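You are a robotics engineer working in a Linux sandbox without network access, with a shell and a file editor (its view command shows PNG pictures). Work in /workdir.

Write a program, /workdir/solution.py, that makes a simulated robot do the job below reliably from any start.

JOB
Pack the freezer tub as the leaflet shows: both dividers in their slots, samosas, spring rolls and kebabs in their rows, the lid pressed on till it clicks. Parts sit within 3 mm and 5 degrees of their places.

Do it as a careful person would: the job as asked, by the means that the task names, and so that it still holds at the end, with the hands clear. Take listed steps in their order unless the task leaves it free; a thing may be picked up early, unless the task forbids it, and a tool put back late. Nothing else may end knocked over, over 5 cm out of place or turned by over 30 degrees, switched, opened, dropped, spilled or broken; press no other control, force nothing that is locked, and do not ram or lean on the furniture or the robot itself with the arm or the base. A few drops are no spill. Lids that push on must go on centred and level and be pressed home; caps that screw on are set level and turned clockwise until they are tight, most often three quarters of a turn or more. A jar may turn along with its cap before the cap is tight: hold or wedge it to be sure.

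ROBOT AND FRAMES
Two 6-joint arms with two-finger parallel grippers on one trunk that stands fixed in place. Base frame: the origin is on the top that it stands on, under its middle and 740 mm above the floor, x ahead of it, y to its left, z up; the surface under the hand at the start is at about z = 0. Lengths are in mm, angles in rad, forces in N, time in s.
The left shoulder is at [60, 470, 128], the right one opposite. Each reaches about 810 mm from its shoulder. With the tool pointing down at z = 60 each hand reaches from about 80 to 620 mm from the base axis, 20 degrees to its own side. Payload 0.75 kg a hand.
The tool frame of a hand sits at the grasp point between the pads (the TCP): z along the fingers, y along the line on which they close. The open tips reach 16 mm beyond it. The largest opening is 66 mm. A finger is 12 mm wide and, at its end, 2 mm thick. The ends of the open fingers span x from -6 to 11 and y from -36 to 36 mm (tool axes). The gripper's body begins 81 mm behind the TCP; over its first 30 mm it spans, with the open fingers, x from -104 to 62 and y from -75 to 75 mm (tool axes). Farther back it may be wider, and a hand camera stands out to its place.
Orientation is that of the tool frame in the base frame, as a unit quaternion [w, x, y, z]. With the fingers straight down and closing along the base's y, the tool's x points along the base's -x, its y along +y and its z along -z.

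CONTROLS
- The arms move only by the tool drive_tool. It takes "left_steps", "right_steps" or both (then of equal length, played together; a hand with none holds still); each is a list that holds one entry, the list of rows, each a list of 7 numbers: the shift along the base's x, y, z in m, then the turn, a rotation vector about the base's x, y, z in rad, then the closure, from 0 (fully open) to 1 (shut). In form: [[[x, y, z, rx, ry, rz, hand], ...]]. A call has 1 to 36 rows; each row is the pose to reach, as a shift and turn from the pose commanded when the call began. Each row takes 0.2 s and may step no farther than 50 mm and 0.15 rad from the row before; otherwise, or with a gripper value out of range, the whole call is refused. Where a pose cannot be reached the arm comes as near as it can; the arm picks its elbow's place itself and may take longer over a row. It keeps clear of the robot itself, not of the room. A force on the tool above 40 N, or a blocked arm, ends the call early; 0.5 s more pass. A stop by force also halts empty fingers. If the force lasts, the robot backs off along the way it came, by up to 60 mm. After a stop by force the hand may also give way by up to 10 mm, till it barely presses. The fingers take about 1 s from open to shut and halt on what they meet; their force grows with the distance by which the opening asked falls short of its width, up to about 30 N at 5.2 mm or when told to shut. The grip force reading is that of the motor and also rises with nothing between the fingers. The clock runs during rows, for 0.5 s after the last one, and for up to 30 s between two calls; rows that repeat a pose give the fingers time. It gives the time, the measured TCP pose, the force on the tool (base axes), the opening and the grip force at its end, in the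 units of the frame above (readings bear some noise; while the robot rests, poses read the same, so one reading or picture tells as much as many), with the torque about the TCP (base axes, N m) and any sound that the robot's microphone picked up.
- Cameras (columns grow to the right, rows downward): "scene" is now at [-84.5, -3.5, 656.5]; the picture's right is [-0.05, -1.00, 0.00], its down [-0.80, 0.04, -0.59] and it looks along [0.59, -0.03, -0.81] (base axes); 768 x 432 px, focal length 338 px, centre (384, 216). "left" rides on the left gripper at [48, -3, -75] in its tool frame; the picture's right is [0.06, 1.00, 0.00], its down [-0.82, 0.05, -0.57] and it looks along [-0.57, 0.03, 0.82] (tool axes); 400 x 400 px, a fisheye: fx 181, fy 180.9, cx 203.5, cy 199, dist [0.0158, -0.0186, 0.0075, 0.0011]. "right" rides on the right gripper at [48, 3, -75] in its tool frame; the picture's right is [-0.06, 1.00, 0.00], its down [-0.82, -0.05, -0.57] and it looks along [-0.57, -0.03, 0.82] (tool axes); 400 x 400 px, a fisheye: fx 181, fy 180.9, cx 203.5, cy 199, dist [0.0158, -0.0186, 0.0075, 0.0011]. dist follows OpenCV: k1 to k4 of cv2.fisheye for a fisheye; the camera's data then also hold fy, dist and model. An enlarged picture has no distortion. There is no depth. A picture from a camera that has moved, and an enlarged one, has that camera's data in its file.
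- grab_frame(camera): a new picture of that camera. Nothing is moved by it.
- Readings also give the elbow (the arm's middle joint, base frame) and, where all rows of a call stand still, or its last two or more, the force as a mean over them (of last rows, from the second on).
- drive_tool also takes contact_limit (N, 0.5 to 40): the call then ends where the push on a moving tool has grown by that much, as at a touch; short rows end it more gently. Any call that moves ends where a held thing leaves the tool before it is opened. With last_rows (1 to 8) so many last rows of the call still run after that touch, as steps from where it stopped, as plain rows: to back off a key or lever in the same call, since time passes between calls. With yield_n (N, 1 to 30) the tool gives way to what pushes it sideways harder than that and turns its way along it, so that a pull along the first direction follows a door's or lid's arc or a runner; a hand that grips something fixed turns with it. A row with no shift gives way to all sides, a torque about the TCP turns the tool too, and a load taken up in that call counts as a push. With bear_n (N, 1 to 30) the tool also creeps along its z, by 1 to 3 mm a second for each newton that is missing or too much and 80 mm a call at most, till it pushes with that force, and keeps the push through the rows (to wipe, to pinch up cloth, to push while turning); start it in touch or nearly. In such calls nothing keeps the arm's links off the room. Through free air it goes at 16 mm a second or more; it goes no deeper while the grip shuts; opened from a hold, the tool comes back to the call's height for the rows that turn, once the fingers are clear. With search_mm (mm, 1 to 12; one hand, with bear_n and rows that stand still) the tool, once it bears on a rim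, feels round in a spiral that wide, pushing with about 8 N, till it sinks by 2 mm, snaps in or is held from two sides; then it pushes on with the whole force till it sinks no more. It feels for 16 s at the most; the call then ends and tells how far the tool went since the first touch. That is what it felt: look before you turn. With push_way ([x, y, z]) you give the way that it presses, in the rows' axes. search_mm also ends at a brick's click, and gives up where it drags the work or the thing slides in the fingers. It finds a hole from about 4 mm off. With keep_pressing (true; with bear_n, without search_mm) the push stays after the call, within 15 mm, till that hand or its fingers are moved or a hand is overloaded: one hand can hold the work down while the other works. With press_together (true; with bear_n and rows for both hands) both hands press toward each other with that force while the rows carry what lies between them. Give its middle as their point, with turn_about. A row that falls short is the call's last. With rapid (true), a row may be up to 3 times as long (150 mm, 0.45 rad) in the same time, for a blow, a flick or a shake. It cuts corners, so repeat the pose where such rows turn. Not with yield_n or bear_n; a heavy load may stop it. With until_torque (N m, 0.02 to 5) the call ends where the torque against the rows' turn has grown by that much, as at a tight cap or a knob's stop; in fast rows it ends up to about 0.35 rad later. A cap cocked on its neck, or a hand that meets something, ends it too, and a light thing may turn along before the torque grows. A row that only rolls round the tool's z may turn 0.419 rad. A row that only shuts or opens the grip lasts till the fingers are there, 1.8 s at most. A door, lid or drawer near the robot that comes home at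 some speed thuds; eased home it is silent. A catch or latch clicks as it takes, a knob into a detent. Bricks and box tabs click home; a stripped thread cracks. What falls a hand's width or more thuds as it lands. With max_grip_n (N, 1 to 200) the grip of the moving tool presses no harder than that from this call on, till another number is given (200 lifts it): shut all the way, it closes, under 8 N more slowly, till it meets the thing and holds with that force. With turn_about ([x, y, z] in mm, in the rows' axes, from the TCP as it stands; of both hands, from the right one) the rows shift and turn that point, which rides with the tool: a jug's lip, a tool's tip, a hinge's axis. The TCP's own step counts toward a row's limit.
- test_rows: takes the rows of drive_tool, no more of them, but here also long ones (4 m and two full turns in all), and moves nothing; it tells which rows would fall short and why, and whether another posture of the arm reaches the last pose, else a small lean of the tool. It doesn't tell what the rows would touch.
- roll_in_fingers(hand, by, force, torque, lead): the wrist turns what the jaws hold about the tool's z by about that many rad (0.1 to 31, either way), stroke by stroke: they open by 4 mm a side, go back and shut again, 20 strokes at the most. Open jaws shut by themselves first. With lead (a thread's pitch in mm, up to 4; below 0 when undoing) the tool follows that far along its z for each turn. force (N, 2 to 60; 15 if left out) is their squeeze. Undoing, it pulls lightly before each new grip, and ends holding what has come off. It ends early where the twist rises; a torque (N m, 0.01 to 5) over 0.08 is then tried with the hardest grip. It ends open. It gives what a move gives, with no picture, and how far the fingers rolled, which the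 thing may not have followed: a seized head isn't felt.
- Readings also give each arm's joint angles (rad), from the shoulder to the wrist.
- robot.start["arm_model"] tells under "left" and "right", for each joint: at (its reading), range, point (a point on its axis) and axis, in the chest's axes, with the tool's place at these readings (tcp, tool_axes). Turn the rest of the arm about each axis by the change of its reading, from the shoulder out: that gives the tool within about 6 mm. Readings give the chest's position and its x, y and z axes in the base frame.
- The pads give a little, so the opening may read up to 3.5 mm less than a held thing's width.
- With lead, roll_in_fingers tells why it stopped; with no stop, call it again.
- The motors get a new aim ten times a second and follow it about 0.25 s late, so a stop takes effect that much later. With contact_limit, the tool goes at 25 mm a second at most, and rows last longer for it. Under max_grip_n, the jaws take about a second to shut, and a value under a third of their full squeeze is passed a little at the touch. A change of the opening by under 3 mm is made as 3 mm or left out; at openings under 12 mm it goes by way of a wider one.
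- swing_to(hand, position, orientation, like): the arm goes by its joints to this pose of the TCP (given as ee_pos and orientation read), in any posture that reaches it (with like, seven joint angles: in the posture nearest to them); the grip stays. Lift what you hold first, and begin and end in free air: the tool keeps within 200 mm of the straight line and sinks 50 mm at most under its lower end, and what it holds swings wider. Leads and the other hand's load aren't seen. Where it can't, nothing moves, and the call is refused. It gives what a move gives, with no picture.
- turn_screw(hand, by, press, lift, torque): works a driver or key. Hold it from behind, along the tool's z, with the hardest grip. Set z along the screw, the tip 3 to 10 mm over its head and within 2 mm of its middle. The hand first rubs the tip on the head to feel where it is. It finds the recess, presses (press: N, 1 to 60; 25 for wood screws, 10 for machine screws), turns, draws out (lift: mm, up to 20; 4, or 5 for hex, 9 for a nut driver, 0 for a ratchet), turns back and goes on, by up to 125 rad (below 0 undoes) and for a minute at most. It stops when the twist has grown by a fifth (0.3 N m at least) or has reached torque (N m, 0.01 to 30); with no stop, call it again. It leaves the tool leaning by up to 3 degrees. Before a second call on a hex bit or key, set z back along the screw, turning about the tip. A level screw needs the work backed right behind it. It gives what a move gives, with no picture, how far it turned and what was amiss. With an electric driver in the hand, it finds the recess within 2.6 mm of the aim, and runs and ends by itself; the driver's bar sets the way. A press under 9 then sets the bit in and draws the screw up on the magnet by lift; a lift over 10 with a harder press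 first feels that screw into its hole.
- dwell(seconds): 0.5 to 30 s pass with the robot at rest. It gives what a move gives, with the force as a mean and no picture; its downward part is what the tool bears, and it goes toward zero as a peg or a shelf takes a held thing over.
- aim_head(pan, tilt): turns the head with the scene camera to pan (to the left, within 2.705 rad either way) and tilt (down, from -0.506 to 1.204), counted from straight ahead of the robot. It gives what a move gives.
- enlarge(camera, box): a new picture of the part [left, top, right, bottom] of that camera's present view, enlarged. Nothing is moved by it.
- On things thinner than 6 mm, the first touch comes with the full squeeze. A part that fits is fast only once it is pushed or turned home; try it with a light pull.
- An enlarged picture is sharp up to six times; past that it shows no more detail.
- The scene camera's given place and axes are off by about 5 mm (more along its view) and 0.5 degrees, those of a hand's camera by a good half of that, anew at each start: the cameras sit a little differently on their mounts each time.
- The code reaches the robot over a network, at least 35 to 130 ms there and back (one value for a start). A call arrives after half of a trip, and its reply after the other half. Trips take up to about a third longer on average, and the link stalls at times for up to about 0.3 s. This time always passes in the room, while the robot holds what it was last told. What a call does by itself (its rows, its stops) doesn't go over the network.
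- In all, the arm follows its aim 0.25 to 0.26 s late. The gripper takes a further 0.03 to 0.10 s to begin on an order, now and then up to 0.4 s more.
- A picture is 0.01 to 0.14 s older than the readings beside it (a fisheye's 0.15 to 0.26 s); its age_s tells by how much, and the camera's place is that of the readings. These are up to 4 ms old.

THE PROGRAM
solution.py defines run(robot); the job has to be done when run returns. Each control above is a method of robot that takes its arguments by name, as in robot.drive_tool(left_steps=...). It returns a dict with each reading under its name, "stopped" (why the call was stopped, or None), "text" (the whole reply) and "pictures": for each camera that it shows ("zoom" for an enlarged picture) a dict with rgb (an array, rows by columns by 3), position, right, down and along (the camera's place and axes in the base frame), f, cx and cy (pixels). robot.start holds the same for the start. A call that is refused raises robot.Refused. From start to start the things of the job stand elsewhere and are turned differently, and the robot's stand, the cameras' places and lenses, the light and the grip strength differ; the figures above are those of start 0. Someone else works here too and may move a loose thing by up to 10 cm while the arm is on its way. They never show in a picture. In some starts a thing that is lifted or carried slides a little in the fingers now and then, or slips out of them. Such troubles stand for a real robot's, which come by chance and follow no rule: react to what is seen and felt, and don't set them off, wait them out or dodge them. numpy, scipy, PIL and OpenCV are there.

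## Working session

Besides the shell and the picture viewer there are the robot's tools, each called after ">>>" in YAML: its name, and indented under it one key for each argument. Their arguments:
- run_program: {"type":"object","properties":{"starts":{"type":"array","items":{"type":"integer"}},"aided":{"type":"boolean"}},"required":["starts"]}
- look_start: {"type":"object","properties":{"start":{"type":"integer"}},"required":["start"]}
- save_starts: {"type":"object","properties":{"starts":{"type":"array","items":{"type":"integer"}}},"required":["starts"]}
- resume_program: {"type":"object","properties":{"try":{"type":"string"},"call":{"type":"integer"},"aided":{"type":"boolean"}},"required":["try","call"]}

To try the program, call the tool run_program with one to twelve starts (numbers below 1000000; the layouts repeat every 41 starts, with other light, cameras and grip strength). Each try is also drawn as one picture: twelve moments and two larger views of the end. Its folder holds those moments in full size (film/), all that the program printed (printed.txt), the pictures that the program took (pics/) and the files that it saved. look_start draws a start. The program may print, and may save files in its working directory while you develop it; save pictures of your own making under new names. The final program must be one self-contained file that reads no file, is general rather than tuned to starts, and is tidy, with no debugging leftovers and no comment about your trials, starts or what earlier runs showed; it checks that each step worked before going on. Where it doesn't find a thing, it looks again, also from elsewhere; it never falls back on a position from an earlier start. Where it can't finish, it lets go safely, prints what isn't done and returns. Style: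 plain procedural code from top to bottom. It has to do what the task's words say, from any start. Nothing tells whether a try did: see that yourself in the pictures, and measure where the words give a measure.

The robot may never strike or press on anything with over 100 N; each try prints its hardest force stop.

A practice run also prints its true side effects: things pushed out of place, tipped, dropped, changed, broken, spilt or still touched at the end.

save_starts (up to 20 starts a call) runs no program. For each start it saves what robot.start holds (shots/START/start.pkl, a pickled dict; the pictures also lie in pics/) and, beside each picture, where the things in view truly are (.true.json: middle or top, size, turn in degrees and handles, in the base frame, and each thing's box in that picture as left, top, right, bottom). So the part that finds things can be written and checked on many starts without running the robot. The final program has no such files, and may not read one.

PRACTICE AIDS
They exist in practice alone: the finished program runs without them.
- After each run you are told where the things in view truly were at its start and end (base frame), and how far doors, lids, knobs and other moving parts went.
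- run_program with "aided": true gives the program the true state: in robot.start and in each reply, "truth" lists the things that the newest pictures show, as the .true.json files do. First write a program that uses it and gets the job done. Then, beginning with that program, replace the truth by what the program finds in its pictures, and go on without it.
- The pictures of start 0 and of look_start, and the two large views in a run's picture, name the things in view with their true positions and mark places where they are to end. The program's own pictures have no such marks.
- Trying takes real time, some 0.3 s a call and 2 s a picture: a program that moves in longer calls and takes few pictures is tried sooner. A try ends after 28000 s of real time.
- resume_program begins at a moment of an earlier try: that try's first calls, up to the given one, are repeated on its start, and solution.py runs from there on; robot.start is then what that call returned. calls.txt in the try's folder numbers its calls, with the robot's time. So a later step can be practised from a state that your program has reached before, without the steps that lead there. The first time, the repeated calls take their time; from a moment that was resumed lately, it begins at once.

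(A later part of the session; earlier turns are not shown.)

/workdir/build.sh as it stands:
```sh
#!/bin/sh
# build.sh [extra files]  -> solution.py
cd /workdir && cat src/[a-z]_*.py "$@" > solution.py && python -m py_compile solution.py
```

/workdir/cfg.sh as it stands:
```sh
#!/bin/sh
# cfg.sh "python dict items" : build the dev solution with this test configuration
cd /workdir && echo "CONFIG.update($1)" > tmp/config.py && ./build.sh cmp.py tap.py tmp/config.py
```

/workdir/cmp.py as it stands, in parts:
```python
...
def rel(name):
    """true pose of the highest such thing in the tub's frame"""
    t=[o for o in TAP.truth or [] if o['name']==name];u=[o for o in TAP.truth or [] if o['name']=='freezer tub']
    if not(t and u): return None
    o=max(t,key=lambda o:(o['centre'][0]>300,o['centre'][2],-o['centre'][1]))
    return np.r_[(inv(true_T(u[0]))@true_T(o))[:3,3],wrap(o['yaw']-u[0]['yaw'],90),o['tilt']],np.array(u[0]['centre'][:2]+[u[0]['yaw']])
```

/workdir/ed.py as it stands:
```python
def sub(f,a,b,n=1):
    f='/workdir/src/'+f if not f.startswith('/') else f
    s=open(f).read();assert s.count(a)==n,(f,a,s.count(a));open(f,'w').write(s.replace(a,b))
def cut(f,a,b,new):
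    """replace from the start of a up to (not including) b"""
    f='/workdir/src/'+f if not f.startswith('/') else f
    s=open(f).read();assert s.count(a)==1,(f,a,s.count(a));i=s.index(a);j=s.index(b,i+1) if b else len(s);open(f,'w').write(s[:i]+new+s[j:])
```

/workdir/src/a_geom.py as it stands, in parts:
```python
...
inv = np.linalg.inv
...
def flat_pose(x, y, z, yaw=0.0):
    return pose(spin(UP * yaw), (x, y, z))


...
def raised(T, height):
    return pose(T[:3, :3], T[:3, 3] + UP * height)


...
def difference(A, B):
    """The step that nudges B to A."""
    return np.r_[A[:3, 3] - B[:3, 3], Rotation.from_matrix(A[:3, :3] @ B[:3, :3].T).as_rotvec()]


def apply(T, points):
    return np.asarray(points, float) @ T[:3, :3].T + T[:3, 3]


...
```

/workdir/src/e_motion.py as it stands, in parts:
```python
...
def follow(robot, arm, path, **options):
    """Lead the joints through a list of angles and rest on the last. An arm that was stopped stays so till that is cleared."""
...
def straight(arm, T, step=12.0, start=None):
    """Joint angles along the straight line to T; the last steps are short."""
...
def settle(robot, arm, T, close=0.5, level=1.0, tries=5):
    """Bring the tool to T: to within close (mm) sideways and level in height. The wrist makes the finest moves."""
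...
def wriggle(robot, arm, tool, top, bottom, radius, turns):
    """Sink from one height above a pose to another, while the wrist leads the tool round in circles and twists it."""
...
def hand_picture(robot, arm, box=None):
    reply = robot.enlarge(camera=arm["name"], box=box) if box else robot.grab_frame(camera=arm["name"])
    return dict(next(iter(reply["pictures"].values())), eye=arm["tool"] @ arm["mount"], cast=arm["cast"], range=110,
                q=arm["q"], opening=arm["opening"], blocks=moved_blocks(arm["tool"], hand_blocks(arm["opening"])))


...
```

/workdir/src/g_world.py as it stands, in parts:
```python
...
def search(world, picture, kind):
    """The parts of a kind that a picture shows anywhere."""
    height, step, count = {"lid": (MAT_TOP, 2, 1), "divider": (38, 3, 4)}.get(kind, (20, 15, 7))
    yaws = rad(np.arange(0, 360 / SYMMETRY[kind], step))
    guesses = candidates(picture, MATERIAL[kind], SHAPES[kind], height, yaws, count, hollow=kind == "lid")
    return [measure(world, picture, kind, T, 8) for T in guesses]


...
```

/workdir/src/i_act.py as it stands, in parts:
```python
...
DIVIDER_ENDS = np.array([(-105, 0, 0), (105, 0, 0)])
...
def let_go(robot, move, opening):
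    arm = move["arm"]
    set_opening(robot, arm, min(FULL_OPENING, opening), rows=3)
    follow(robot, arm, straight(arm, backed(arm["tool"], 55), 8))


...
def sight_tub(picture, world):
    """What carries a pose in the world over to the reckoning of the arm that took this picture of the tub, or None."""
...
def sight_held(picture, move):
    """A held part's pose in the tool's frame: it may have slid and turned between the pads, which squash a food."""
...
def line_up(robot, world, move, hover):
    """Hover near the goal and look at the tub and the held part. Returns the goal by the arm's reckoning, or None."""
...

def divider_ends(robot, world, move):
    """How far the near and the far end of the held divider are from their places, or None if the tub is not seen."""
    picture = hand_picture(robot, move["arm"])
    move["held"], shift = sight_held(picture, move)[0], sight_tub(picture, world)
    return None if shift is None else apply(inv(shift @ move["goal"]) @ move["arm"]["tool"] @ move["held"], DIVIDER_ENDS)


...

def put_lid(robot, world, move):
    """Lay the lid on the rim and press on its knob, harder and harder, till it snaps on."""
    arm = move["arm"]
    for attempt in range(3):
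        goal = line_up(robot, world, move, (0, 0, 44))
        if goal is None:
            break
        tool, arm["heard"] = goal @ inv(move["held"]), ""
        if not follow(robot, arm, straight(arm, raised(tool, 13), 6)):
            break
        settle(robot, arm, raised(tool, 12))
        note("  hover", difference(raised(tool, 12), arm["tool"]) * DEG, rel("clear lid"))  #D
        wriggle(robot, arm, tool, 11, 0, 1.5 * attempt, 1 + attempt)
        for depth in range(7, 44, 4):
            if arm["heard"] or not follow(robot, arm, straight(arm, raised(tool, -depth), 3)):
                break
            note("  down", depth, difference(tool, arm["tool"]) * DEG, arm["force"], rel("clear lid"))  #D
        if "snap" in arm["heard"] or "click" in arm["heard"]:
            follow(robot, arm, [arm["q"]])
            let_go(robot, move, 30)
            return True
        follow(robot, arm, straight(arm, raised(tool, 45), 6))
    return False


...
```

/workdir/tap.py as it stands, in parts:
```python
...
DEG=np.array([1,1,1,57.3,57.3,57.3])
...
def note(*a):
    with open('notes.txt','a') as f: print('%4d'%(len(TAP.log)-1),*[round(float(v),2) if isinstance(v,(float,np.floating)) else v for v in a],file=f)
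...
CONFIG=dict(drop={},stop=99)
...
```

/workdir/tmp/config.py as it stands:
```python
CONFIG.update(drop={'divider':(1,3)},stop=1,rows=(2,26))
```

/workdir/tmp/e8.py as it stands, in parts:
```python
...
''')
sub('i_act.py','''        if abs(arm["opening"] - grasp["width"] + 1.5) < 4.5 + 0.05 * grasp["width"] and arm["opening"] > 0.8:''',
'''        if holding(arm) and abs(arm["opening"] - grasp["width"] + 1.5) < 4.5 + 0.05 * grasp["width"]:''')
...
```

```bash
cd /workdir && python - <<'E'
import re
for s in (3,0):
    t=open(f'runs/024_start{s}/notes.txt').read().replace(']\n [','] [')
    t=re.sub(r'array\(|\.0\b|,|[()]','',t);t=re.sub(r'(\d)\.([ \]])',r'\1\2',t);t=re.sub(' +',' ',t)
    out=[l[:150] for l in t.split('\n') if re.search('ends|hover|held|down|MOVE',l)]
    print('\n'.join(out[:14]+out[30:52] if s==3 else out[2:14]))
E
```

```text
 75 MOVE 0 divider right from [ 201.9 -102.2 38 ] cost 0 drop 0 lean 0
 107 MOVE 0 divider right from [354.5 -93.7 57.8] cost 0.14 drop 0 lean 0
 119 held 1 [-0 -0.3 -0 0.1 -1.2 0.2] 1.9
 121 hover [ 0.3 -0.2 -0.4 0.1 -0.1 -0 ] [-1 49 63 0 0] [ 405 -145 -90]
 125 ends [[-1.8 -0.8 29.4] [-1.8 -0.5 32 ]] [-1 48 53 0 1] [ 405 -145 -90]
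 128 held 1 [-0 -0 -0 -0 0.1 0 ] 1.9
 133 hover [ 0.2 0.1 0.6 -0 -0 0.1] [-2 49 63 0 0] [ 405 -145 -90]
 137 ends [[-1 0.1 31.5] [-1 0.1 32.1]] [-1 50 54 0 1] [ 404 -146 -90]
 140 held 1 [-0 -0 -0 0 0.6 0 ] 1.9
 146 hover [ 0.1 -0.2 -0.7 -0.1 -0 -0.1] [-2 49 64 0 0] [ 404 -146 -90]
 150 ends [[-1.5 0.1 33.7] [-1.6 0.3 28 ]] [ 0 49 53 0 1] [ 402 -146 -90]
 153 held 1 [-0 -0.1 -0 -0 -0.1 -0 ] 1.9
 158 hover [ 0.2 0.4 0.6 -0 -0.1 0.2] [-1 48 62 0 0] [ 402 -146 -90]
 162 ends [[-2.2 -0.9 29.8] [-2.2 0 31.9]] [-1 49 53 0 1] [ 401 -147 -90]
 320 held 0.99 [-0 -0 -0 0 0.6 -0.1] 1.9
 326 hover [-0.2 -0.2 -0.6 -0.1 -0 0 ] [ 3 50 65 0 1] [ 400 -149 -90]
 330 ends [[-0 -0.6 22.2] [-0.8 0.4 40.2]] [ 4 49 54 0 3] [ 400 -149 -90]
 333 held 0.97 [-0 -0 -0 0 0.7 0 ] 1.9
 335 hover [-0.1 0.1 -0.9 -0.2 -0.1 0.1] [ 1 50 65 0 1] [ 400 -149 -90]
 339 ends [[-3.4 -0.3 26.5] [-3.6 0.1 35 ]] [-1 49 54 0 1] [ 402 -148 -90]
 342 held 0.97 [-0 -0 -0 -0 0.8 -0 ] 1.9
 348 hover [-0.2 0.2 0.6 -0 -0.1 0.1] [ 0 49 63 0 1] [ 402 -148 -90]
 352 ends [[-1.4 0.4 26.9] [-1.5 -0.5 32.2]] [ 0 49 53 0 1] [ 403 -148 -90]
 355 held 0.96 [-0 0 -0 0 1.3 -0 ] 1.9
 357 hover [-0.2 -0.1 -0.6 -0.1 0 0 ] [ 0 50 64 0 1] [ 403 -148 -90]
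 361 ends [[-1.7 0.2 27.7] [-1.8 -0.8 32.5]] [ 0 49 53 0 1] [ 403 -147 -90]
 385 MOVE 0 divider right from [404.6 -90.1 53.2] cost 0.11 drop 0 lean 0
 397 held 1 [-0 -0.3 -0 0.1 -0.3 0.4] 1.9
 399 hover [-0.2 -0 -0.8 0 -0 -0.1] [ 2 49 63 0 0] [ 403 -147 -90]
 403 ends [[-1.4 -0 28.2] [-1.5 1 33.1]] [ 0 49 52 0 1] [ 404 -147 -90]
 406 held 1 [-0 0 0 0.1 0.4 -0.1] 1.9
 411 hover [-0.2 0.5 -0.1 0.1 -0.1 0 ] [ 0 48 63 0 0] [ 404 -147 -90]
 415 ends [[-2.1 -0.2 28 ] [-2.1 -0.5 32.8]] [-0.9 49 52 0 1 ] [ 405 -147 -91]
 418 held 1 [-0 0 -0 0.1 -0.1 -0.1] 1.9
 425 hover [-0.1 0.5 -0.4 0 -0.1 -0.1] [ 0 49 63 0 0] [ 405 -147 -90]
 429 ends [[-1.5 0.4 30.5] [-1.5 0.4 31.1]] [ 0 50 52 0 0] [ 405 -147 -90]
 127 MOVE 0 divider left from [296.6 3 173.7] cost 0.68 drop 0 lean 0
 146 held 1 [ 0 0.6 0 -0.3 0.8 0.5] 1.9
 153 hover [-0 -0.9 0.6 -0.2 -0.1 -0.1] [ 2 49 65 0 2] [402 -8 -90]
 157 ends [[-1.7 -3 28.1] [-1.8 -3.8 35.2]] [ 1 44 56 0 1] [402 -8 -90]
 160 held 1 [ 0 -0 0 -0.2 0.2 -0.1] 1.9
 164 hover [ 0.3 0.3 -0.3 -0.1 0.1 -0.2] [ 1 48 66 0 2] [402 -8 -90]
 168 ends [[-1.6 -1 30.1] [-1.6 0.5 28.9]] [ 1 48 54 0 2] [403 -8 -90]
 169 down [ -1.4 1 -21.6 1.4 1 -0.3] [-5.1 7.3 21.9] [ 0 48 46 1 6] [404 -9 -90]
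 172 held 1 [ 0 0 0 -0.2 5.3 0.1] 1.9
 178 hover [-0.5 -0.1 1 0.1 0.2 -0.1] [ 1.2 48 64 0 2 ] [402 -6 -91]
 182 ends [[-0.9 1.8 30.1] [-0.9 1.2 29.5]] [ 0.1 49 55 0 2 ] [403 -6 -91]
 183 down [-0.9 0 0.7 0 0.1 0.2] [ 3.2 -2.8 0.9] [ 0.1 49 24 0 1 ] [403 -7 -91]
```

```bash
cd /workdir && cat > tmp/e9.py <<'E'
import sys;sys.path.insert(0,'/workdir')
from ed import *
cut('i_act.py','def divider_ends(','def put_lid(','''def feel_for_slots(robot, world, move, tool, radius):
    """Wriggle the held divider in past the rim and then past the rails' tops, with a look after each. Says whether it is in.

    An end that catches sticks out farther than was thought, and the divider's pose in the hand is corrected for that.
    """
    arm = move["arm"]
    for top, bottom, turns in ((40, 29, 4), (29, 22, 2)):
        if not wriggle(robot, arm, tool, top, bottom, radius, turns):
            return False
        picture = hand_picture(robot, arm)
        held, shift = sight_held(picture, move)[0], sight_tub(picture, world)
        if shift is None:
            return False
        ends = apply(inv(shift @ move["goal"]) @ arm["tool"] @ held, DIVIDER_ENDS)
        note("  ends", ends[:, 1], ends[:, 2], rel("teal divider"))  #D
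        slope = ends[1, 2] - ends[0, 2]
        if abs(slope) > 9:
            move["held"] = move["held"] @ flat_pose(1.8 * np.sign(slope), 0, 0)
        if abs(slope) > 9 or np.abs(ends[:, 1]).max() > 3.5:
            return False
        radius = 1.5
    return ends[:, 2].mean() < 30


def put_divider(robot, world, move):
    """Bring a divider into its slots, and push it down only once it is seen to be in both."""
    arm = move["arm"]
    move["origin"] = raised(move["goal"], 27) @ inv(move["held"])
    for attempt in range(5):
        goal = line_up(robot, world, move, (-20, 0, 52))
        if goal is None:
            break
        tool = flat_pose(-0.6, 0, 0) @ goal @ inv(move["held"])
        if not (follow(robot, arm, straight(arm, raised(tool, 48), 6)) and follow(robot, arm, straight(arm, raised(tool, 42), 4))):
            break
        settle(robot, arm, raised(tool, 41))
        note("  hover", difference(raised(tool, 41), arm["tool"]) * DEG, rel("teal divider"))  #D
        if feel_for_slots(robot, world, move, tool, 2.0 + 0.2 * attempt):
            follow(robot, arm, straight(arm, raised(tool, -4), 4))
            note("  down", difference(tool, arm["tool"]) * DEG, arm["force"], rel("teal divider"))  #D
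            if (arm["tool"] - tool)[2, 3] < 11:
                let_go(robot, move, 14)
                return True
        follow(robot, arm, straight(arm, raised(arm["tool"], 55 - (arm["tool"] - tool)[2, 3]), 5))
    return False


''')
E
python tmp/e9.py; ./cfg.sh "drop={'divider':(1,3)},stop=1,rows=(1,22),seed=1"
```

```text
(no output)
```

>>> run_program:
  starts: [0,3,42,6,7,9]
  aided: true

```text
start 0: the program ran to its end; ended at 470 s after 265 calls; force stops 0; side effects: none; picture: runs/025_start0/film.png
truly, at the start (base frame, mm): freezer tub middle [402.0, -8.0, 33.0], turned -90.0 degrees; teal divider middle [245.0, -8.0, 38.0], turned -90.0 degrees; teal divider middle [205.0, -8.0, 38.0], turned -90.0 degrees; samosa middle [146.0, 318.0, 11.0], turned -133.0 degrees; samosa middle [397.0, 280.0, 23.0], turned -31.0 degrees; samosa middle [534.0, 360.0, 14.0], turned 36.0 degrees; spring roll middle [435.0, 380.0, 24.0], turned -87.0 degrees; spring roll middle [355.0, 393.0, 24.0], turned -88.0 degrees; spring roll middle [153.0, 148.0, 12.0], turned -115.0 degrees; spring roll middle [306.0, 267.0, 24.0], turned -93.0 degrees; kebab middle [465.0, 187.0, 21.0], turned -90.0 degrees; kebab middle [385.0, 187.0, 21.0], turned -20.0 degrees; kebab middle [155.0, 63.0, 9.0], turned 179.0 degrees; kebab middle [237.0, 274.0, 21.0], turned -31.0 degrees; clear lid middle [378.0, -304.0, 27.0], turned 0.0 degrees; yellow napkin middle [386.0, -594.0, 18.0], its own corners [[355.0, -617.0, 1.0], [272.0, -558.0, 13.0], [461.0, -622.0, 18.0], [483.0, -660.0, 1.0]], 20% lying open
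truly, at the end (base frame, mm): freezer tub middle [403.0, -9.0, 33.0], turned -90.0 degrees; teal divider middle [404.0, -65.0, 34.0], turned 180.0 degrees; teal divider middle [403.0, 40.0, 34.0], turned 0.0 degrees; samosa middle [146.0, 318.0, 11.0], turned -133.0 degrees; samosa middle [397.0, 280.0, 23.0], turned -31.0 degrees; samosa middle [534.0, 360.0, 14.0], turned 36.0 degrees; spring roll middle [435.0, 380.0, 24.0], turned -87.0 degrees; spring roll middle [355.0, 393.0, 24.0], turned -88.0 degrees; spring roll middle [153.0, 148.0, 12.0], turned -115.0 degrees; spring roll middle [306.0, 267.0, 24.0], turned -93.0 degrees; kebab middle [465.0, 187.0, 21.0], turned -90.0 degrees; kebab middle [385.0, 187.0, 21.0], turned -20.0 degrees; kebab middle [155.0, 63.0, 9.0], turned 179.0 degrees; kebab middle [237.0, 274.0, 21.0], turned -31.0 degrees; clear lid middle [378.0, -304.0, 27.0], turned 0.0 degrees; yellow napkin middle [386.0, -594.0, 18.0], its own corners [[355.0, -617.0, 1.0], [272.0, -558.0, 13.0], [461.0, -622.0, 18.0], [483.0, -660.0, 1.0]], 20% lying open
tries 22100000000000 worst (331.4, 5) (90.0, 13)
The tub is packed and closed.
calls 266 pics 87 cpu 42

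start 3: the program ran to its end; ended at 273 s after 156 calls; force stops 0; side effects: none; picture: runs/025_start3/film.png
truly, at the start (base frame, mm): freezer tub middle [405.0, -145.0, 33.0], turned -90.0 degrees; teal divider middle [245.0, -108.0, 38.0], turned -90.0 degrees; teal divider middle [205.0, -108.0, 38.0], turned -90.0 degrees; samosa middle [224.0, 210.0, 23.0], turned 124.0 degrees; samosa middle [359.0, 211.0, 23.0], turned -4.0 degrees; samosa middle [453.0, 176.0, 23.0], turned -86.0 degrees; spring roll middle [486.0, 302.0, 24.0], turned 110.0 degrees; spring roll middle [365.0, 305.0, 24.0], turned 166.0 degrees; spring roll middle [295.0, 280.0, 24.0], turned -88.0 degrees; spring roll middle [133.0, 273.0, 12.0], turned -118.0 degrees; kebab middle [465.0, 87.0, 21.0], turned -90.0 degrees; kebab middle [385.0, 87.0, 21.0], turned -20.0 degrees; kebab middle [135.0, 152.0, 9.0], turned -115.0 degrees; kebab middle [137.0, 45.0, 9.0], turned 170.0 degrees; clear lid middle [305.0, -446.0, 27.0], turned 85.0 degrees; yellow napkin middle [386.0, -694.0, 18.0], its own corners [[355.0, -717.0, 1.0], [272.0, -658.0, 13.0], [461.0, -722.0, 18.0], [483.0, -760.0, 1.0]], 20% lying open
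truly, at the end (base frame, mm): freezer tub middle [405.0, -145.0, 33.0], turned -90.0 degrees; teal divider middle [406.0, -96.0, 34.0], turned -180.0 degrees; teal divider middle [406.0, -201.0, 34.0], turned 180.0 degrees; samosa middle [224.0, 210.0, 23.0], turned 124.0 degrees; samosa middle [359.0, 211.0, 23.0], turned -4.0 degrees; samosa middle [453.0, 176.0, 23.0], turned -86.0 degrees; spring roll middle [486.0, 302.0, 24.0], turned 110.0 degrees; spring roll middle [365.0, 305.0, 24.0], turned 166.0 degrees; spring roll middle [295.0, 280.0, 24.0], turned -88.0 degrees; spring roll middle [133.0, 273.0, 12.0], turned -118.0 degrees; kebab middle [465.0, 87.0, 21.0], turned -90.0 degrees; kebab middle [385.0, 87.0, 21.0], turned -20.0 degrees; kebab middle [135.0, 152.0, 9.0], turned -115.0 degrees; kebab middle [137.0, 45.0, 9.0], turned 170.0 degrees; clear lid middle [305.0, -446.0, 27.0], turned 86.0 degrees; yellow napkin middle [386.0, -694.0, 18.0], its own corners [[355.0, -717.0, 1.0], [272.0, -658.0, 13.0], [461.0, -722.0, 18.0], [483.0, -760.0, 1.0]], 20% lying open
tries 11100000000000 worst (450.5, 5) (20.0, 5)
The tub is packed and closed.
calls 157 pics 60 cpu 13

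start 42: the program ran to its end; ended at 476 s after 275 calls; force stops 0; side effects: none; picture: runs/025_start42/film.png
truly, at the start (base frame, mm): freezer tub middle [402.0, -8.0, 33.0], turned -90.0 degrees; teal divider middle [245.0, -8.0, 38.0], turned -90.0 degrees; teal divider middle [205.0, -8.0, 38.0], turned -90.0 degrees; samosa middle [136.0, 288.0, 11.0], turned 169.0 degrees; samosa middle [517.0, 362.0, 23.0], turned -157.0 degrees; samosa middle [513.0, 268.0, 23.0], turned 149.0 degrees; spring roll middle [435.0, 380.0, 24.0], turned -87.0 degrees; spring roll middle [365.0, 380.0, 24.0], turned -94.0 degrees; spring roll middle [279.0, 332.0, 24.0], turned -106.0 degrees; spring roll middle [165.0, 164.0, 20.0], turned 136.0 degrees; kebab middle [482.0, 170.0, 21.0], turned 137.0 degrees; kebab middle [385.0, 187.0, 21.0], turned -20.0 degrees; kebab middle [140.0, 75.0, 9.0], turned 149.0 degrees; kebab middle [282.0, 206.0, 21.0], turned -99.0 degrees; clear lid middle [340.0, -339.0, 27.0], turned 14.0 degrees; yellow napkin middle [386.0, -594.0, 18.0], its own corners [[355.0, -617.0, 1.0], [272.0, -558.0, 13.0], [461.0, -622.0, 18.0], [483.0, -660.0, 1.0]], 20% lying open
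truly, at the end (base frame, mm): freezer tub middle [403.0, -9.0, 33.0], turned -90.0 degrees; teal divider middle [404.0, 40.0, 34.0], turned 0.0 degrees; teal divider middle [404.0, -65.0, 34.0], turned 0.0 degrees; samosa middle [136.0, 288.0, 11.0], turned 169.0 degrees; samosa middle [517.0, 362.0, 23.0], turned -157.0 degrees; samosa middle [513.0, 268.0, 23.0], turned 149.0 degrees; spring roll middle [435.0, 380.0, 24.0], turned -87.0 degrees; spring roll middle [365.0, 380.0, 24.0], turned -94.0 degrees; spring roll middle [279.0, 332.0, 24.0], turned -106.0 degrees; spring roll middle [165.0, 164.0, 19.0], turned 136.0 degrees; kebab middle [482.0, 170.0, 21.0], turned 137.0 degrees; kebab middle [385.0, 187.0, 21.0], turned -20.0 degrees; kebab middle [140.0, 75.0, 9.0], turned 149.0 degrees; kebab middle [282.0, 206.0, 21.0], turned -99.0 degrees; clear lid middle [340.0, -339.0, 27.0], turned 14.0 degrees; yellow napkin middle [386.0, -594.0, 18.0], its own corners [[355.0, -617.0, 1.0], [272.0, -558.0, 13.0], [461.0, -622.0, 18.0], [483.0, -660.0, 1.0]], 20% lying open
tries 22100000000000 worst (364.6, 5) (76.0, 13)
The tub is packed and closed.
calls 276 pics 90 cpu 34

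start 6: the program ran to its end; ended at 389 s after 224 calls; force stops 0; side effects: none; picture: runs/025_start6/film.png
truly, at the start (base frame, mm): freezer tub middle [402.0, -8.0, 33.0], turned -90.0 degrees; teal divider middle [245.0, -8.0, 38.0], turned -90.0 degrees; teal divider middle [205.0, -8.0, 38.0], turned -90.0 degrees; samosa middle [112.0, 287.0, 11.0], turned 76.0 degrees; samosa middle [353.0, 273.0, 23.0], turned -102.0 degrees; samosa middle [452.0, 304.0, 23.0], turned -172.0 degrees; spring roll middle [515.0, 335.0, 24.0], turned -84.0 degrees; spring roll middle [368.0, 395.0, 24.0], turned -179.0 degrees; spring roll middle [257.0, 173.0, 24.0], turned -15.0 degrees; spring roll middle [187.0, 293.0, 24.0], turned 76.0 degrees; kebab middle [464.0, 171.0, 21.0], turned -135.0 degrees; kebab middle [340.0, 168.0, 21.0], turned -77.0 degrees; kebab middle [149.0, 99.0, 9.0], turned -49.0 degrees; kebab middle [206.0, 390.0, 21.0], turned -102.0 degrees; clear lid middle [350.0, -300.0, 27.0], turned 0.0 degrees; yellow napkin middle [386.0, -594.0, 18.0], its own corners [[355.0, -617.0, 1.0], [272.0, -558.0, 13.0], [461.0, -622.0, 18.0], [483.0, -660.0, 1.0]], 20% lying open
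truly, at the end (base frame, mm): freezer tub middle [403.0, -8.0, 33.0], turned -90.0 degrees; teal divider middle [403.0, -64.0, 34.0], turned 180.0 degrees; teal divider middle [403.0, 40.0, 34.0], turned 0.0 degrees; samosa middle [112.0, 287.0, 11.0], turned 76.0 degrees; samosa middle [353.0, 273.0, 23.0], turned -102.0 degrees; samosa middle [452.0, 304.0, 23.0], turned -172.0 degrees; spring roll middle [515.0, 335.0, 24.0], turned -85.0 degrees; spring roll middle [368.0, 395.0, 24.0], turned -179.0 degrees; spring roll middle [257.0, 173.0, 24.0], turned -15.0 degrees; spring roll middle [187.0, 293.0, 24.0], turned 76.0 degrees; kebab middle [464.0, 171.0, 21.0], turned -135.0 degrees; kebab middle [340.0, 168.0, 21.0], turned -77.0 degrees; kebab middle [149.0, 99.0, 9.0], turned -49.0 degrees; kebab middle [206.0, 390.0, 21.0], turned -102.0 degrees; clear lid middle [350.0, -300.0, 27.0], turned 0.0 degrees; yellow napkin middle [386.0, -594.0, 18.0], its own corners [[355.0, -617.0, 1.0], [272.0, -558.0, 13.0], [461.0, -622.0, 18.0], [483.0, -660.0, 1.0]], 20% lying open
tries 21100000000000 worst (296.8, 13) (90.0, 13)
The tub is packed and closed.
calls 225 pics 73 cpu 32

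start 7: the program ran to its end; ended at 381 s after 230 calls; force stops 0; side effects: none; picture: runs/025_start7/film.png
truly, at the start (base frame, mm): freezer tub middle [402.0, -58.0, 33.0], turned -90.0 degrees; teal divider middle [245.0, -58.0, 38.0], turned -90.0 degrees; teal divider middle [205.0, -58.0, 38.0], turned -90.0 degrees; samosa middle [293.0, 340.0, 23.0], turned -99.0 degrees; samosa middle [353.0, 223.0, 23.0], turned -102.0 degrees; samosa middle [453.0, 226.0, 23.0], turned -86.0 degrees; spring roll middle [450.0, 344.0, 24.0], turned -37.0 degrees; spring roll middle [541.0, 318.0, 19.0], turned -55.0 degrees; spring roll middle [130.0, 139.0, 12.0], turned -36.0 degrees; spring roll middle [204.0, 377.0, 24.0], turned -47.0 degrees; kebab middle [482.0, 135.0, 21.0], turned 4.0 degrees; kebab middle [409.0, 129.0, 21.0], turned -143.0 degrees; kebab middle [232.0, 163.0, 21.0], turned -113.0 degrees; kebab middle [120.0, 58.0, 9.0], turned -86.0 degrees; clear lid middle [316.0, -403.0, 27.0], turned -169.0 degrees; yellow napkin middle [386.0, -644.0, 18.0], its own corners [[355.0, -667.0, 1.0], [272.0, -608.0, 13.0], [461.0, -672.0, 18.0], [483.0, -710.0, 1.0]], 20% lying open
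truly, at the end (base frame, mm): freezer tub middle [401.0, -60.0, 33.0], turned -90.0 degrees; teal divider middle [401.0, -115.0, 34.0], turned 180.0 degrees; teal divider middle [401.0, -10.0, 34.0], turned 180.0 degrees; samosa middle [293.0, 340.0, 23.0], turned -99.0 degrees; samosa middle [353.0, 223.0, 23.0], turned -102.0 degrees; samosa middle [453.0, 226.0, 23.0], turned -86.0 degrees; spring roll middle [450.0, 344.0, 24.0], turned -37.0 degrees; spring roll middle [541.0, 318.0, 19.0], turned -56.0 degrees; spring roll middle [130.0, 139.0, 12.0], turned -36.0 degrees; spring roll middle [204.0, 377.0, 24.0], turned -47.0 degrees; kebab middle [482.0, 135.0, 21.0], turned 4.0 degrees; kebab middle [409.0, 129.0, 21.0], turned -143.0 degrees; kebab middle [232.0, 163.0, 21.0], turned -113.0 degrees; kebab middle [120.0, 58.0, 9.0], turned -86.0 degrees; clear lid middle [316.0, -403.0, 27.0], turned -169.0 degrees; yellow napkin middle [386.0, -644.0, 18.0], its own corners [[355.0, -667.0, 1.0], [272.0, -608.0, 13.0], [461.0, -672.0, 18.0], [483.0, -710.0, 1.0]], 20% lying open
tries 22100000000000 worst (386.0, 5) (79.0, 13)
The tub is packed and closed.
calls 231 pics 85 cpu 24

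start 9: the program ran to its end; ended at 476 s after 275 calls; force stops 0; side effects: none; picture: runs/025_start9/film.png
truly, at the start (base frame, mm): freezer tub middle [402.0, -108.0, 33.0], turned -90.0 degrees; teal divider middle [245.0, -108.0, 38.0], turned -90.0 degrees; teal divider middle [205.0, -108.0, 38.0], turned -90.0 degrees; samosa middle [147.0, 339.0, 11.0], turned 10.0 degrees; samosa middle [369.0, 168.0, 23.0], turned -122.0 degrees; samosa middle [504.0, 174.0, 23.0], turned 28.0 degrees; spring roll middle [455.0, 264.0, 24.0], turned -6.0 degrees; spring roll middle [365.0, 280.0, 24.0], turned -94.0 degrees; spring roll middle [295.0, 280.0, 24.0], turned -88.0 degrees; spring roll middle [231.0, 154.0, 24.0], turned -18.0 degrees; kebab middle [465.0, 87.0, 21.0], turned -90.0 degrees; kebab middle [365.0, 69.0, 21.0], turned 128.0 degrees; kebab middle [270.0, 75.0, 21.0], turned -156.0 degrees; kebab middle [150.0, 115.0, 9.0], turned 65.0 degrees; clear lid middle [308.0, -435.0, 27.0], turned 109.0 degrees; yellow napkin middle [386.0, -694.0, 18.0], its own corners [[355.0, -717.0, 1.0], [272.0, -658.0, 13.0], [461.0, -722.0, 18.0], [483.0, -760.0, 1.0]], 20% lying open
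truly, at the end (base frame, mm): freezer tub middle [402.0, -110.0, 33.0], turned -89.0 degrees; teal divider middle [402.0, -166.0, 34.0], turned -179.0 degrees; teal divider middle [401.0, -61.0, 34.0], turned -179.0 degrees; samosa middle [147.0, 339.0, 11.0], turned 9.0 degrees; samosa middle [369.0, 168.0, 23.0], turned -121.0 degrees; samosa middle [504.0, 174.0, 23.0], turned 28.0 degrees; spring roll middle [455.0, 264.0, 24.0], turned -6.0 degrees; spring roll middle [365.0, 280.0, 24.0], turned -94.0 degrees; spring roll middle [295.0, 280.0, 24.0], turned -88.0 degrees; spring roll middle [231.0, 154.0, 24.0], turned -18.0 degrees; kebab middle [465.0, 87.0, 21.0], turned -90.0 degrees; kebab middle [365.0, 69.0, 21.0], turned 128.0 degrees; kebab middle [270.0, 75.0, 21.0], turned -156.0 degrees; kebab middle [150.0, 115.0, 9.0], turned 65.0 degrees; clear lid middle [308.0, -435.0, 27.0], turned 109.0 degrees; yellow napkin middle [386.0, -694.0, 18.0], its own corners [[355.0, -717.0, 1.0], [272.0, -658.0, 13.0], [461.0, -722.0, 18.0], [483.0, -760.0, 1.0]], 20% lying open
tries 22100000000000 worst (366.5, 5) (71.0, 8)
The tub is packed and closed.
calls 276 pics 90 cpu 32
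```

```bash
cd /workdir && cat > t43.py <<'E'
import glob,sys,re
import numpy as np
nums=lambda t:[float(v) for v in re.findall(r'-?\d+\.?\d*',t)]
for r in sorted(sum([glob.glob(a) for a in sys.argv[1:]],[])):
    out=[]
    for l in open(r+'/notes.txt'):
        t=l[4:].strip();v=nums(t)
        if t.startswith('MOVE'):
            if 'divider' not in t and 'lid' not in t: out.append('.');continue
            out.append('\n   M%s%s c%.0f%s'%(t.split()[1],t.split()[3][0],v[4] if len(v)>4 else -1,' E' if 'None' in t else ''))
        elif out and out[-1]=='.': continue
        elif t.startswith('DROP'): out.append('DROP')
        elif t.startswith('STOP'): out.append('STOP:'+t[-75:-50])
        elif t.startswith('seen'): out.append('s%.2f'%v[0])
        elif t.startswith('hover'): out.append('(x%d y%d)'%(v[6],v[7]-(49 if v[7]>20 else -56 if v[7]<-20 else 0)) if len(v)>7 else '(?)')
        elif t.startswith('ends'): out.append('e%d/%d'%(v[2],v[3]))
        elif t.startswith('SOUND'): out.append(t[6:20])
        elif t.startswith('inspect'): out.append('I%.2f z%d p%d r%d'%(v[0],v[3],v[5],v[6]))
    print(r[5:],' '.join(o for o in out if o!='.'))
E
python t43.py 'runs/025_*'
```

```text
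025_start0 
   M0l c0 s0.96 DROP I0.97 z42 p10 r-71 
   M0l c2 E s0.97 
   M0l c1 s0.95 (x1 y-1) e30/30 e27/23 I0.96 z37 p0 r1 
   M1r c0 s1.00 DROP I0.88 z39 p0 r2 
   M1r c3 s0.98 (x0 y2) e31/32 e21/18 I0.68 z36 p2 r-3
025_start3 
   M0r c0 s0.81 DROP I0.89 z36 p0 r0 
   M1r c0 s1.00 (x1 y0) e28/28 e22/21 I0.99 z34 p0 r0
025_start42 
   M0l c0 s0.99 DROP I0.87 z30 p-6 r83 
   M0l c0 s0.91 (x0 y-1) e32/26 e32/19 (x1 y-1) e32/29 e27/25 I0.91 z37 p0 r0 
   M1r c1 E s0.94 DROP I0.95 z26 p-5 r84 
   M1r c2 E s0.97 
   M0r c0 s0.88 (x0 y0) e31/33 e22/30 I0.76 z37 p-2 r3
025_start6 
   M0l c0 s0.91 DROP I0.93 z42 p12 r-77 
   M0l c1 E s0.98 
   M0l c0 s0.86 (x2 y-1) e33/28 e27/23 I0.82 z36 p1 r1 
   M1r c0 s0.99 DROP I0.91 z35 p1 r-2
025_start7 
   M0r c3 s0.89 DROP I0.95 z39 p0 r2 
   M0r c3 s1.00 (x0 y0) e27/29 e20/23 I0.96 z35 p0 r1 
   M1r c1 s0.97 DROP I0.96 z39 p0 r2 
   M1r c4 s1.00 (x0 y2) e32/32 e20/19 I0.96 z35 p0 r-1
025_start9 
   M0r c0 s1.00 DROP I0.86 z57 p-13 r0 
   M0r c0 s0.92 (x0 y1) e31/31 e21/21 I0.71 z34 p-1 r2 
   M1r c0 s1.00 DROP I0.95 z42 p-11 r-74 
   M1r c1 E s0.90 
   M0r c0 s0.93 (x3 y1) e29/29 e22/22 (x1 y1) e25/29 e19/23 I0.86 z35 p1 r-2
```

```bash
cd /workdir && cat >> tap.py <<'E'
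_holders=holders
def holders(world):
    return [({},0) if n in CONFIG.get('skip',()) else h for n,h in enumerate(_holders(world))]
E
./cfg.sh "drop={'lid':(1,2)},skip=range(2,13),rows=(2,30),seed=1"
```

```text
(no output)
```

>>> run_program:
  starts: [1,3,5,8,13]
  aided: true

```text
start 1: the program ran to its end; ended at 424 s after 258 calls; force stops 0; side effects: none; picture: runs/026_start1/film.png
truly, at the start (base frame, mm): freezer tub middle [402.0, -8.0, 33.0], turned -90.0 degrees; teal divider middle [245.0, -8.0, 38.0], turned -90.0 degrees; teal divider middle [205.0, -8.0, 38.0], turned -90.0 degrees; samosa middle [136.0, 288.0, 11.0], turned 169.0 degrees; samosa middle [517.0, 362.0, 23.0], turned -157.0 degrees; samosa middle [513.0, 268.0, 23.0], turned 149.0 degrees; spring roll middle [435.0, 380.0, 24.0], turned -87.0 degrees; spring roll middle [365.0, 380.0, 24.0], turned -94.0 degrees; spring roll middle [279.0, 332.0, 24.0], turned -106.0 degrees; spring roll middle [165.0, 164.0, 20.0], turned 136.0 degrees; kebab middle [482.0, 170.0, 21.0], turned 137.0 degrees; kebab middle [385.0, 187.0, 21.0], turned -20.0 degrees; kebab middle [140.0, 75.0, 9.0], turned 149.0 degrees; kebab middle [282.0, 206.0, 21.0], turned -99.0 degrees; clear lid middle [340.0, -339.0, 27.0], turned 14.0 degrees; yellow napkin middle [386.0, -594.0, 18.0], its own corners [[355.0, -617.0, 1.0], [272.0, -558.0, 13.0], [461.0, -622.0, 18.0], [483.0, -660.0, 1.0]], 20% lying open
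truly, at the end (base frame, mm): freezer tub middle [403.0, -8.0, 33.0], turned -90.0 degrees; teal divider middle [404.0, -64.0, 34.0], turned 180.0 degrees; teal divider middle [404.0, 40.0, 34.0], turned 0.0 degrees; samosa middle [136.0, 288.0, 11.0], turned 169.0 degrees; samosa middle [517.0, 362.0, 23.0], turned -157.0 degrees; samosa middle [513.0, 268.0, 23.0], turned 149.0 degrees; spring roll middle [435.0, 380.0, 24.0], turned -87.0 degrees; spring roll middle [365.0, 380.0, 24.0], turned -94.0 degrees; spring roll middle [279.0, 332.0, 24.0], turned -106.0 degrees; spring roll middle [165.0, 164.0, 19.0], turned 136.0 degrees; kebab middle [482.0, 170.0, 21.0], turned 137.0 degrees; kebab middle [385.0, 187.0, 21.0], turned -20.0 degrees; kebab middle [140.0, 75.0, 9.0], turned 149.0 degrees; kebab middle [282.0, 206.0, 21.0], turned -99.0 degrees; clear lid middle [403.0, -8.0, 61.0], turned 90.0 degrees; yellow napkin middle [386.0, -594.0, 18.0], its own corners [[355.0, -617.0, 1.0], [272.0, -558.0, 13.0], [461.0, -622.0, 18.0], [483.0, -660.0, 1.0]], 20% lying open
tries 11000000000003 worst (364.1, 5) (46.0, 8)
The tub is packed and closed.
calls 259 pics 89 cpu 16

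start 3: the program ran to its end; ended at 444 s after 262 calls; force stops 0; side effects: none; picture: runs/026_start3/film.png
truly, at the start (base frame, mm): freezer tub middle [405.0, -145.0, 33.0], turned -90.0 degrees; teal divider middle [245.0, -108.0, 38.0], turned -90.0 degrees; teal divider middle [205.0, -108.0, 38.0], turned -90.0 degrees; samosa middle [224.0, 210.0, 23.0], turned 124.0 degrees; samosa middle [359.0, 211.0, 23.0], turned -4.0 degrees; samosa middle [453.0, 176.0, 23.0], turned -86.0 degrees; spring roll middle [486.0, 302.0, 24.0], turned 110.0 degrees; spring roll middle [365.0, 305.0, 24.0], turned 166.0 degrees; spring roll middle [295.0, 280.0, 24.0], turned -88.0 degrees; spring roll middle [133.0, 273.0, 12.0], turned -118.0 degrees; kebab middle [465.0, 87.0, 21.0], turned -90.0 degrees; kebab middle [385.0, 87.0, 21.0], turned -20.0 degrees; kebab middle [135.0, 152.0, 9.0], turned -115.0 degrees; kebab middle [137.0, 45.0, 9.0], turned 170.0 degrees; clear lid middle [305.0, -446.0, 27.0], turned 85.0 degrees; yellow napkin middle [386.0, -694.0, 18.0], its own corners [[355.0, -717.0, 1.0], [272.0, -658.0, 13.0], [461.0, -722.0, 18.0], [483.0, -760.0, 1.0]], 20% lying open
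truly, at the end (base frame, mm): freezer tub middle [405.0, -147.0, 33.0], turned -90.0 degrees; teal divider middle [405.0, -98.0, 34.0], turned 180.0 degrees; teal divider middle [405.0, -203.0, 34.0], turned 180.0 degrees; samosa middle [225.0, 210.0, 23.0], turned 124.0 degrees; samosa middle [359.0, 211.0, 23.0], turned -4.0 degrees; samosa middle [453.0, 176.0, 23.0], turned -86.0 degrees; spring roll middle [486.0, 302.0, 24.0], turned 110.0 degrees; spring roll middle [365.0, 305.0, 24.0], turned 166.0 degrees; spring roll middle [295.0, 280.0, 24.0], turned -88.0 degrees; spring roll middle [133.0, 273.0, 12.0], turned -118.0 degrees; kebab middle [465.0, 87.0, 21.0], turned -90.0 degrees; kebab middle [385.0, 87.0, 21.0], turned -20.0 degrees; kebab middle [135.0, 152.0, 9.0], turned -115.0 degrees; kebab middle [137.0, 45.0, 9.0], turned 170.0 degrees; clear lid middle [405.0, -147.0, 61.0], turned 90.0 degrees; yellow napkin middle [386.0, -694.0, 18.0], its own corners [[355.0, -717.0, 1.0], [272.0, -658.0, 13.0], [461.0, -722.0, 18.0], [483.0, -760.0, 1.0]], 20% lying open
tries 11000000000003 worst (452.5, 5) (20.0, 5)
The tub is packed and closed.
calls 263 pics 92 cpu 16

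start 5: the program ran to its end; ended at 450 s after 270 calls; force stops 0; side effects: none; picture: runs/026_start5/film.png
truly, at the start (base frame, mm): freezer tub middle [402.0, -58.0, 33.0], turned -90.0 degrees; teal divider middle [245.0, -58.0, 38.0], turned -90.0 degrees; teal divider middle [205.0, -58.0, 38.0], turned -90.0 degrees; samosa middle [139.0, 337.0, 11.0], turned -31.0 degrees; samosa middle [538.0, 282.0, 13.0], turned 46.0 degrees; samosa middle [381.0, 238.0, 23.0], turned -61.0 degrees; spring roll middle [435.0, 330.0, 24.0], turned -87.0 degrees; spring roll middle [365.0, 330.0, 24.0], turned -94.0 degrees; spring roll middle [119.0, 160.0, 12.0], turned -155.0 degrees; spring roll middle [231.0, 370.0, 24.0], turned 81.0 degrees; kebab middle [465.0, 137.0, 21.0], turned -90.0 degrees; kebab middle [345.0, 153.0, 21.0], turned -11.0 degrees; kebab middle [233.0, 270.0, 21.0], turned 172.0 degrees; kebab middle [145.0, 22.0, 9.0], turned -31.0 degrees; clear lid middle [325.0, -396.0, 27.0], turned 10.0 degrees; yellow napkin middle [386.0, -644.0, 18.0], its own corners [[355.0, -667.0, 1.0], [272.0, -608.0, 13.0], [461.0, -672.0, 18.0], [483.0, -710.0, 1.0]], 20% lying open
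truly, at the end (base frame, mm): freezer tub middle [403.0, -58.0, 33.0], turned -90.0 degrees; teal divider middle [403.0, -8.0, 34.0], turned 0.0 degrees; teal divider middle [404.0, -113.0, 34.0], turned -180.0 degrees; samosa middle [139.0, 337.0, 11.0], turned -31.0 degrees; samosa middle [538.0, 282.0, 13.0], turned 46.0 degrees; samosa middle [381.0, 238.0, 23.0], turned -61.0 degrees; spring roll middle [435.0, 330.0, 24.0], turned -87.0 degrees; spring roll middle [365.0, 330.0, 24.0], turned -94.0 degrees; spring roll middle [119.0, 160.0, 12.0], turned -155.0 degrees; spring roll middle [231.0, 370.0, 24.0], turned 81.0 degrees; kebab middle [465.0, 137.0, 21.0], turned -90.0 degrees; kebab middle [345.0, 153.0, 21.0], turned -11.0 degrees; kebab middle [233.0, 270.0, 21.0], turned 172.0 degrees; kebab middle [145.0, 22.0, 9.0], turned -31.0 degrees; clear lid middle [403.0, -58.0, 61.0], turned 90.0 degrees; yellow napkin middle [386.0, -644.0, 18.0], its own corners [[355.0, -667.0, 1.0], [272.0, -608.0, 13.0], [461.0, -672.0, 18.0], [483.0, -710.0, 1.0]], 20% lying open
tries 11000000000003 worst (394.6, 5) (65.0, 8)
The tub is packed and closed.
calls 271 pics 91 cpu 18

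start 8: the program ran to its end; ended at 420 s after 250 calls; force stops 0; side effects: none; picture: runs/026_start8/film.png
truly, at the start (base frame, mm): freezer tub middle [401.0, -109.0, 33.0], turned -91.0 degrees; teal divider middle [244.0, -107.0, 38.0], turned -91.0 degrees; teal divider middle [204.0, -106.0, 38.0], turned -91.0 degrees; samosa middle [233.0, 200.0, 23.0], turned -120.0 degrees; samosa middle [383.0, 185.0, 23.0], turned 98.0 degrees; samosa middle [565.0, 222.0, 10.0], turned -136.0 degrees; spring roll middle [516.0, 298.0, 24.0], turned 31.0 degrees; spring roll middle [395.0, 276.0, 24.0], turned -25.0 degrees; spring roll middle [176.0, 305.0, 22.0], turned -153.0 degrees; spring roll middle [113.0, 57.0, 12.0], turned -135.0 degrees; kebab middle [466.0, 86.0, 21.0], turned -91.0 degrees; kebab middle [386.0, 87.0, 21.0], turned -21.0 degrees; kebab middle [195.0, 92.0, 21.0], turned -8.0 degrees; kebab middle [155.0, 208.0, 9.0], turned 65.0 degrees; clear lid middle [346.0, -400.0, 27.0], turned -1.0 degrees; yellow napkin middle [386.0, -694.0, 18.0], its own corners [[355.0, -717.0, 1.0], [272.0, -658.0, 13.0], [461.0, -722.0, 18.0], [483.0, -760.0, 1.0]], 20% lying open
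truly, at the end (base frame, mm): freezer tub middle [402.0, -107.0, 33.0], turned -91.0 degrees; teal divider middle [402.0, -163.0, 34.0], turned 179.0 degrees; teal divider middle [402.0, -58.0, 34.0], turned 179.0 degrees; samosa middle [233.0, 201.0, 23.0], turned -120.0 degrees; samosa middle [383.0, 185.0, 23.0], turned 98.0 degrees; samosa middle [565.0, 222.0, 10.0], turned -136.0 degrees; spring roll middle [516.0, 298.0, 24.0], turned 31.0 degrees; spring roll middle [395.0, 276.0, 24.0], turned -25.0 degrees; spring roll middle [176.0, 305.0, 22.0], turned -152.0 degrees; spring roll middle [113.0, 57.0, 12.0], turned -135.0 degrees; kebab middle [466.0, 86.0, 21.0], turned -91.0 degrees; kebab middle [386.0, 87.0, 21.0], turned -21.0 degrees; kebab middle [195.0, 92.0, 21.0], turned -8.0 degrees; kebab middle [155.0, 208.0, 9.0], turned 65.0 degrees; clear lid middle [402.0, -107.0, 61.0], turned 89.0 degrees; yellow napkin middle [386.0, -694.0, 18.0], its own corners [[355.0, -717.0, 1.0], [272.0, -658.0, 13.0], [461.0, -722.0, 18.0], [483.0, -760.0, 1.0]], 20% lying open
tries 11000000000003 worst (397.8, 5) (66.0, 5)
The tub is packed and closed.
calls 251 pics 89 cpu 15

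start 13: the program ran to its end; ended at 447 s after 266 calls; force stops 0; side effects: none; picture: runs/026_start13/film.png
truly, at the start (base frame, mm): freezer tub middle [402.0, -58.0, 33.0], turned -90.0 degrees; teal divider middle [245.0, -58.0, 38.0], turned -90.0 degrees; teal divider middle [205.0, -58.0, 38.0], turned -90.0 degrees; samosa middle [131.0, 80.0, 11.0], turned -33.0 degrees; samosa middle [353.0, 223.0, 23.0], turned -102.0 degrees; samosa middle [453.0, 226.0, 23.0], turned -86.0 degrees; spring roll middle [370.0, 362.0, 24.0], turned 140.0 degrees; spring roll middle [540.0, 296.0, 19.0], turned 149.0 degrees; spring roll middle [234.0, 112.0, 24.0], turned 116.0 degrees; spring roll middle [198.0, 313.0, 24.0], turned 156.0 degrees; kebab middle [492.0, 157.0, 21.0], turned -96.0 degrees; kebab middle [425.0, 120.0, 21.0], turned 108.0 degrees; kebab middle [116.0, 286.0, 9.0], turned -158.0 degrees; kebab middle [173.0, 236.0, 18.0], turned 96.0 degrees; clear lid middle [350.0, -350.0, 27.0], turned 0.0 degrees; yellow napkin middle [386.0, -644.0, 18.0], its own corners [[355.0, -667.0, 1.0], [272.0, -608.0, 13.0], [461.0, -672.0, 18.0], [483.0, -710.0, 1.0]], 20% lying open
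truly, at the end (base frame, mm): freezer tub middle [402.0, -59.0, 33.0], turned -90.0 degrees; teal divider middle [402.0, -10.0, 34.0], turned -180.0 degrees; teal divider middle [403.0, -115.0, 34.0], turned -180.0 degrees; samosa middle [131.0, 80.0, 11.0], turned -33.0 degrees; samosa middle [353.0, 223.0, 23.0], turned -102.0 degrees; samosa middle [453.0, 226.0, 23.0], turned -86.0 degrees; spring roll middle [370.0, 362.0, 24.0], turned 140.0 degrees; spring roll middle [541.0, 296.0, 19.0], turned 149.0 degrees; spring roll middle [234.0, 112.0, 24.0], turned 116.0 degrees; spring roll middle [198.0, 313.0, 24.0], turned 156.0 degrees; kebab middle [492.0, 157.0, 21.0], turned -96.0 degrees; kebab middle [425.0, 120.0, 21.0], turned 108.0 degrees; kebab middle [116.0, 286.0, 9.0], turned -158.0 degrees; kebab middle [173.0, 236.0, 17.0], turned 96.0 degrees; clear lid middle [402.0, -59.0, 61.0], turned 90.0 degrees; yellow napkin middle [386.0, -644.0, 18.0], its own corners [[355.0, -667.0, 1.0], [272.0, -608.0, 13.0], [461.0, -672.0, 18.0], [483.0, -710.0, 1.0]], 20% lying open
tries 11000000000003 worst (304.1, 5) (26.0, 8)
The tub is packed and closed.
calls 267 pics 97 cpu 17
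```

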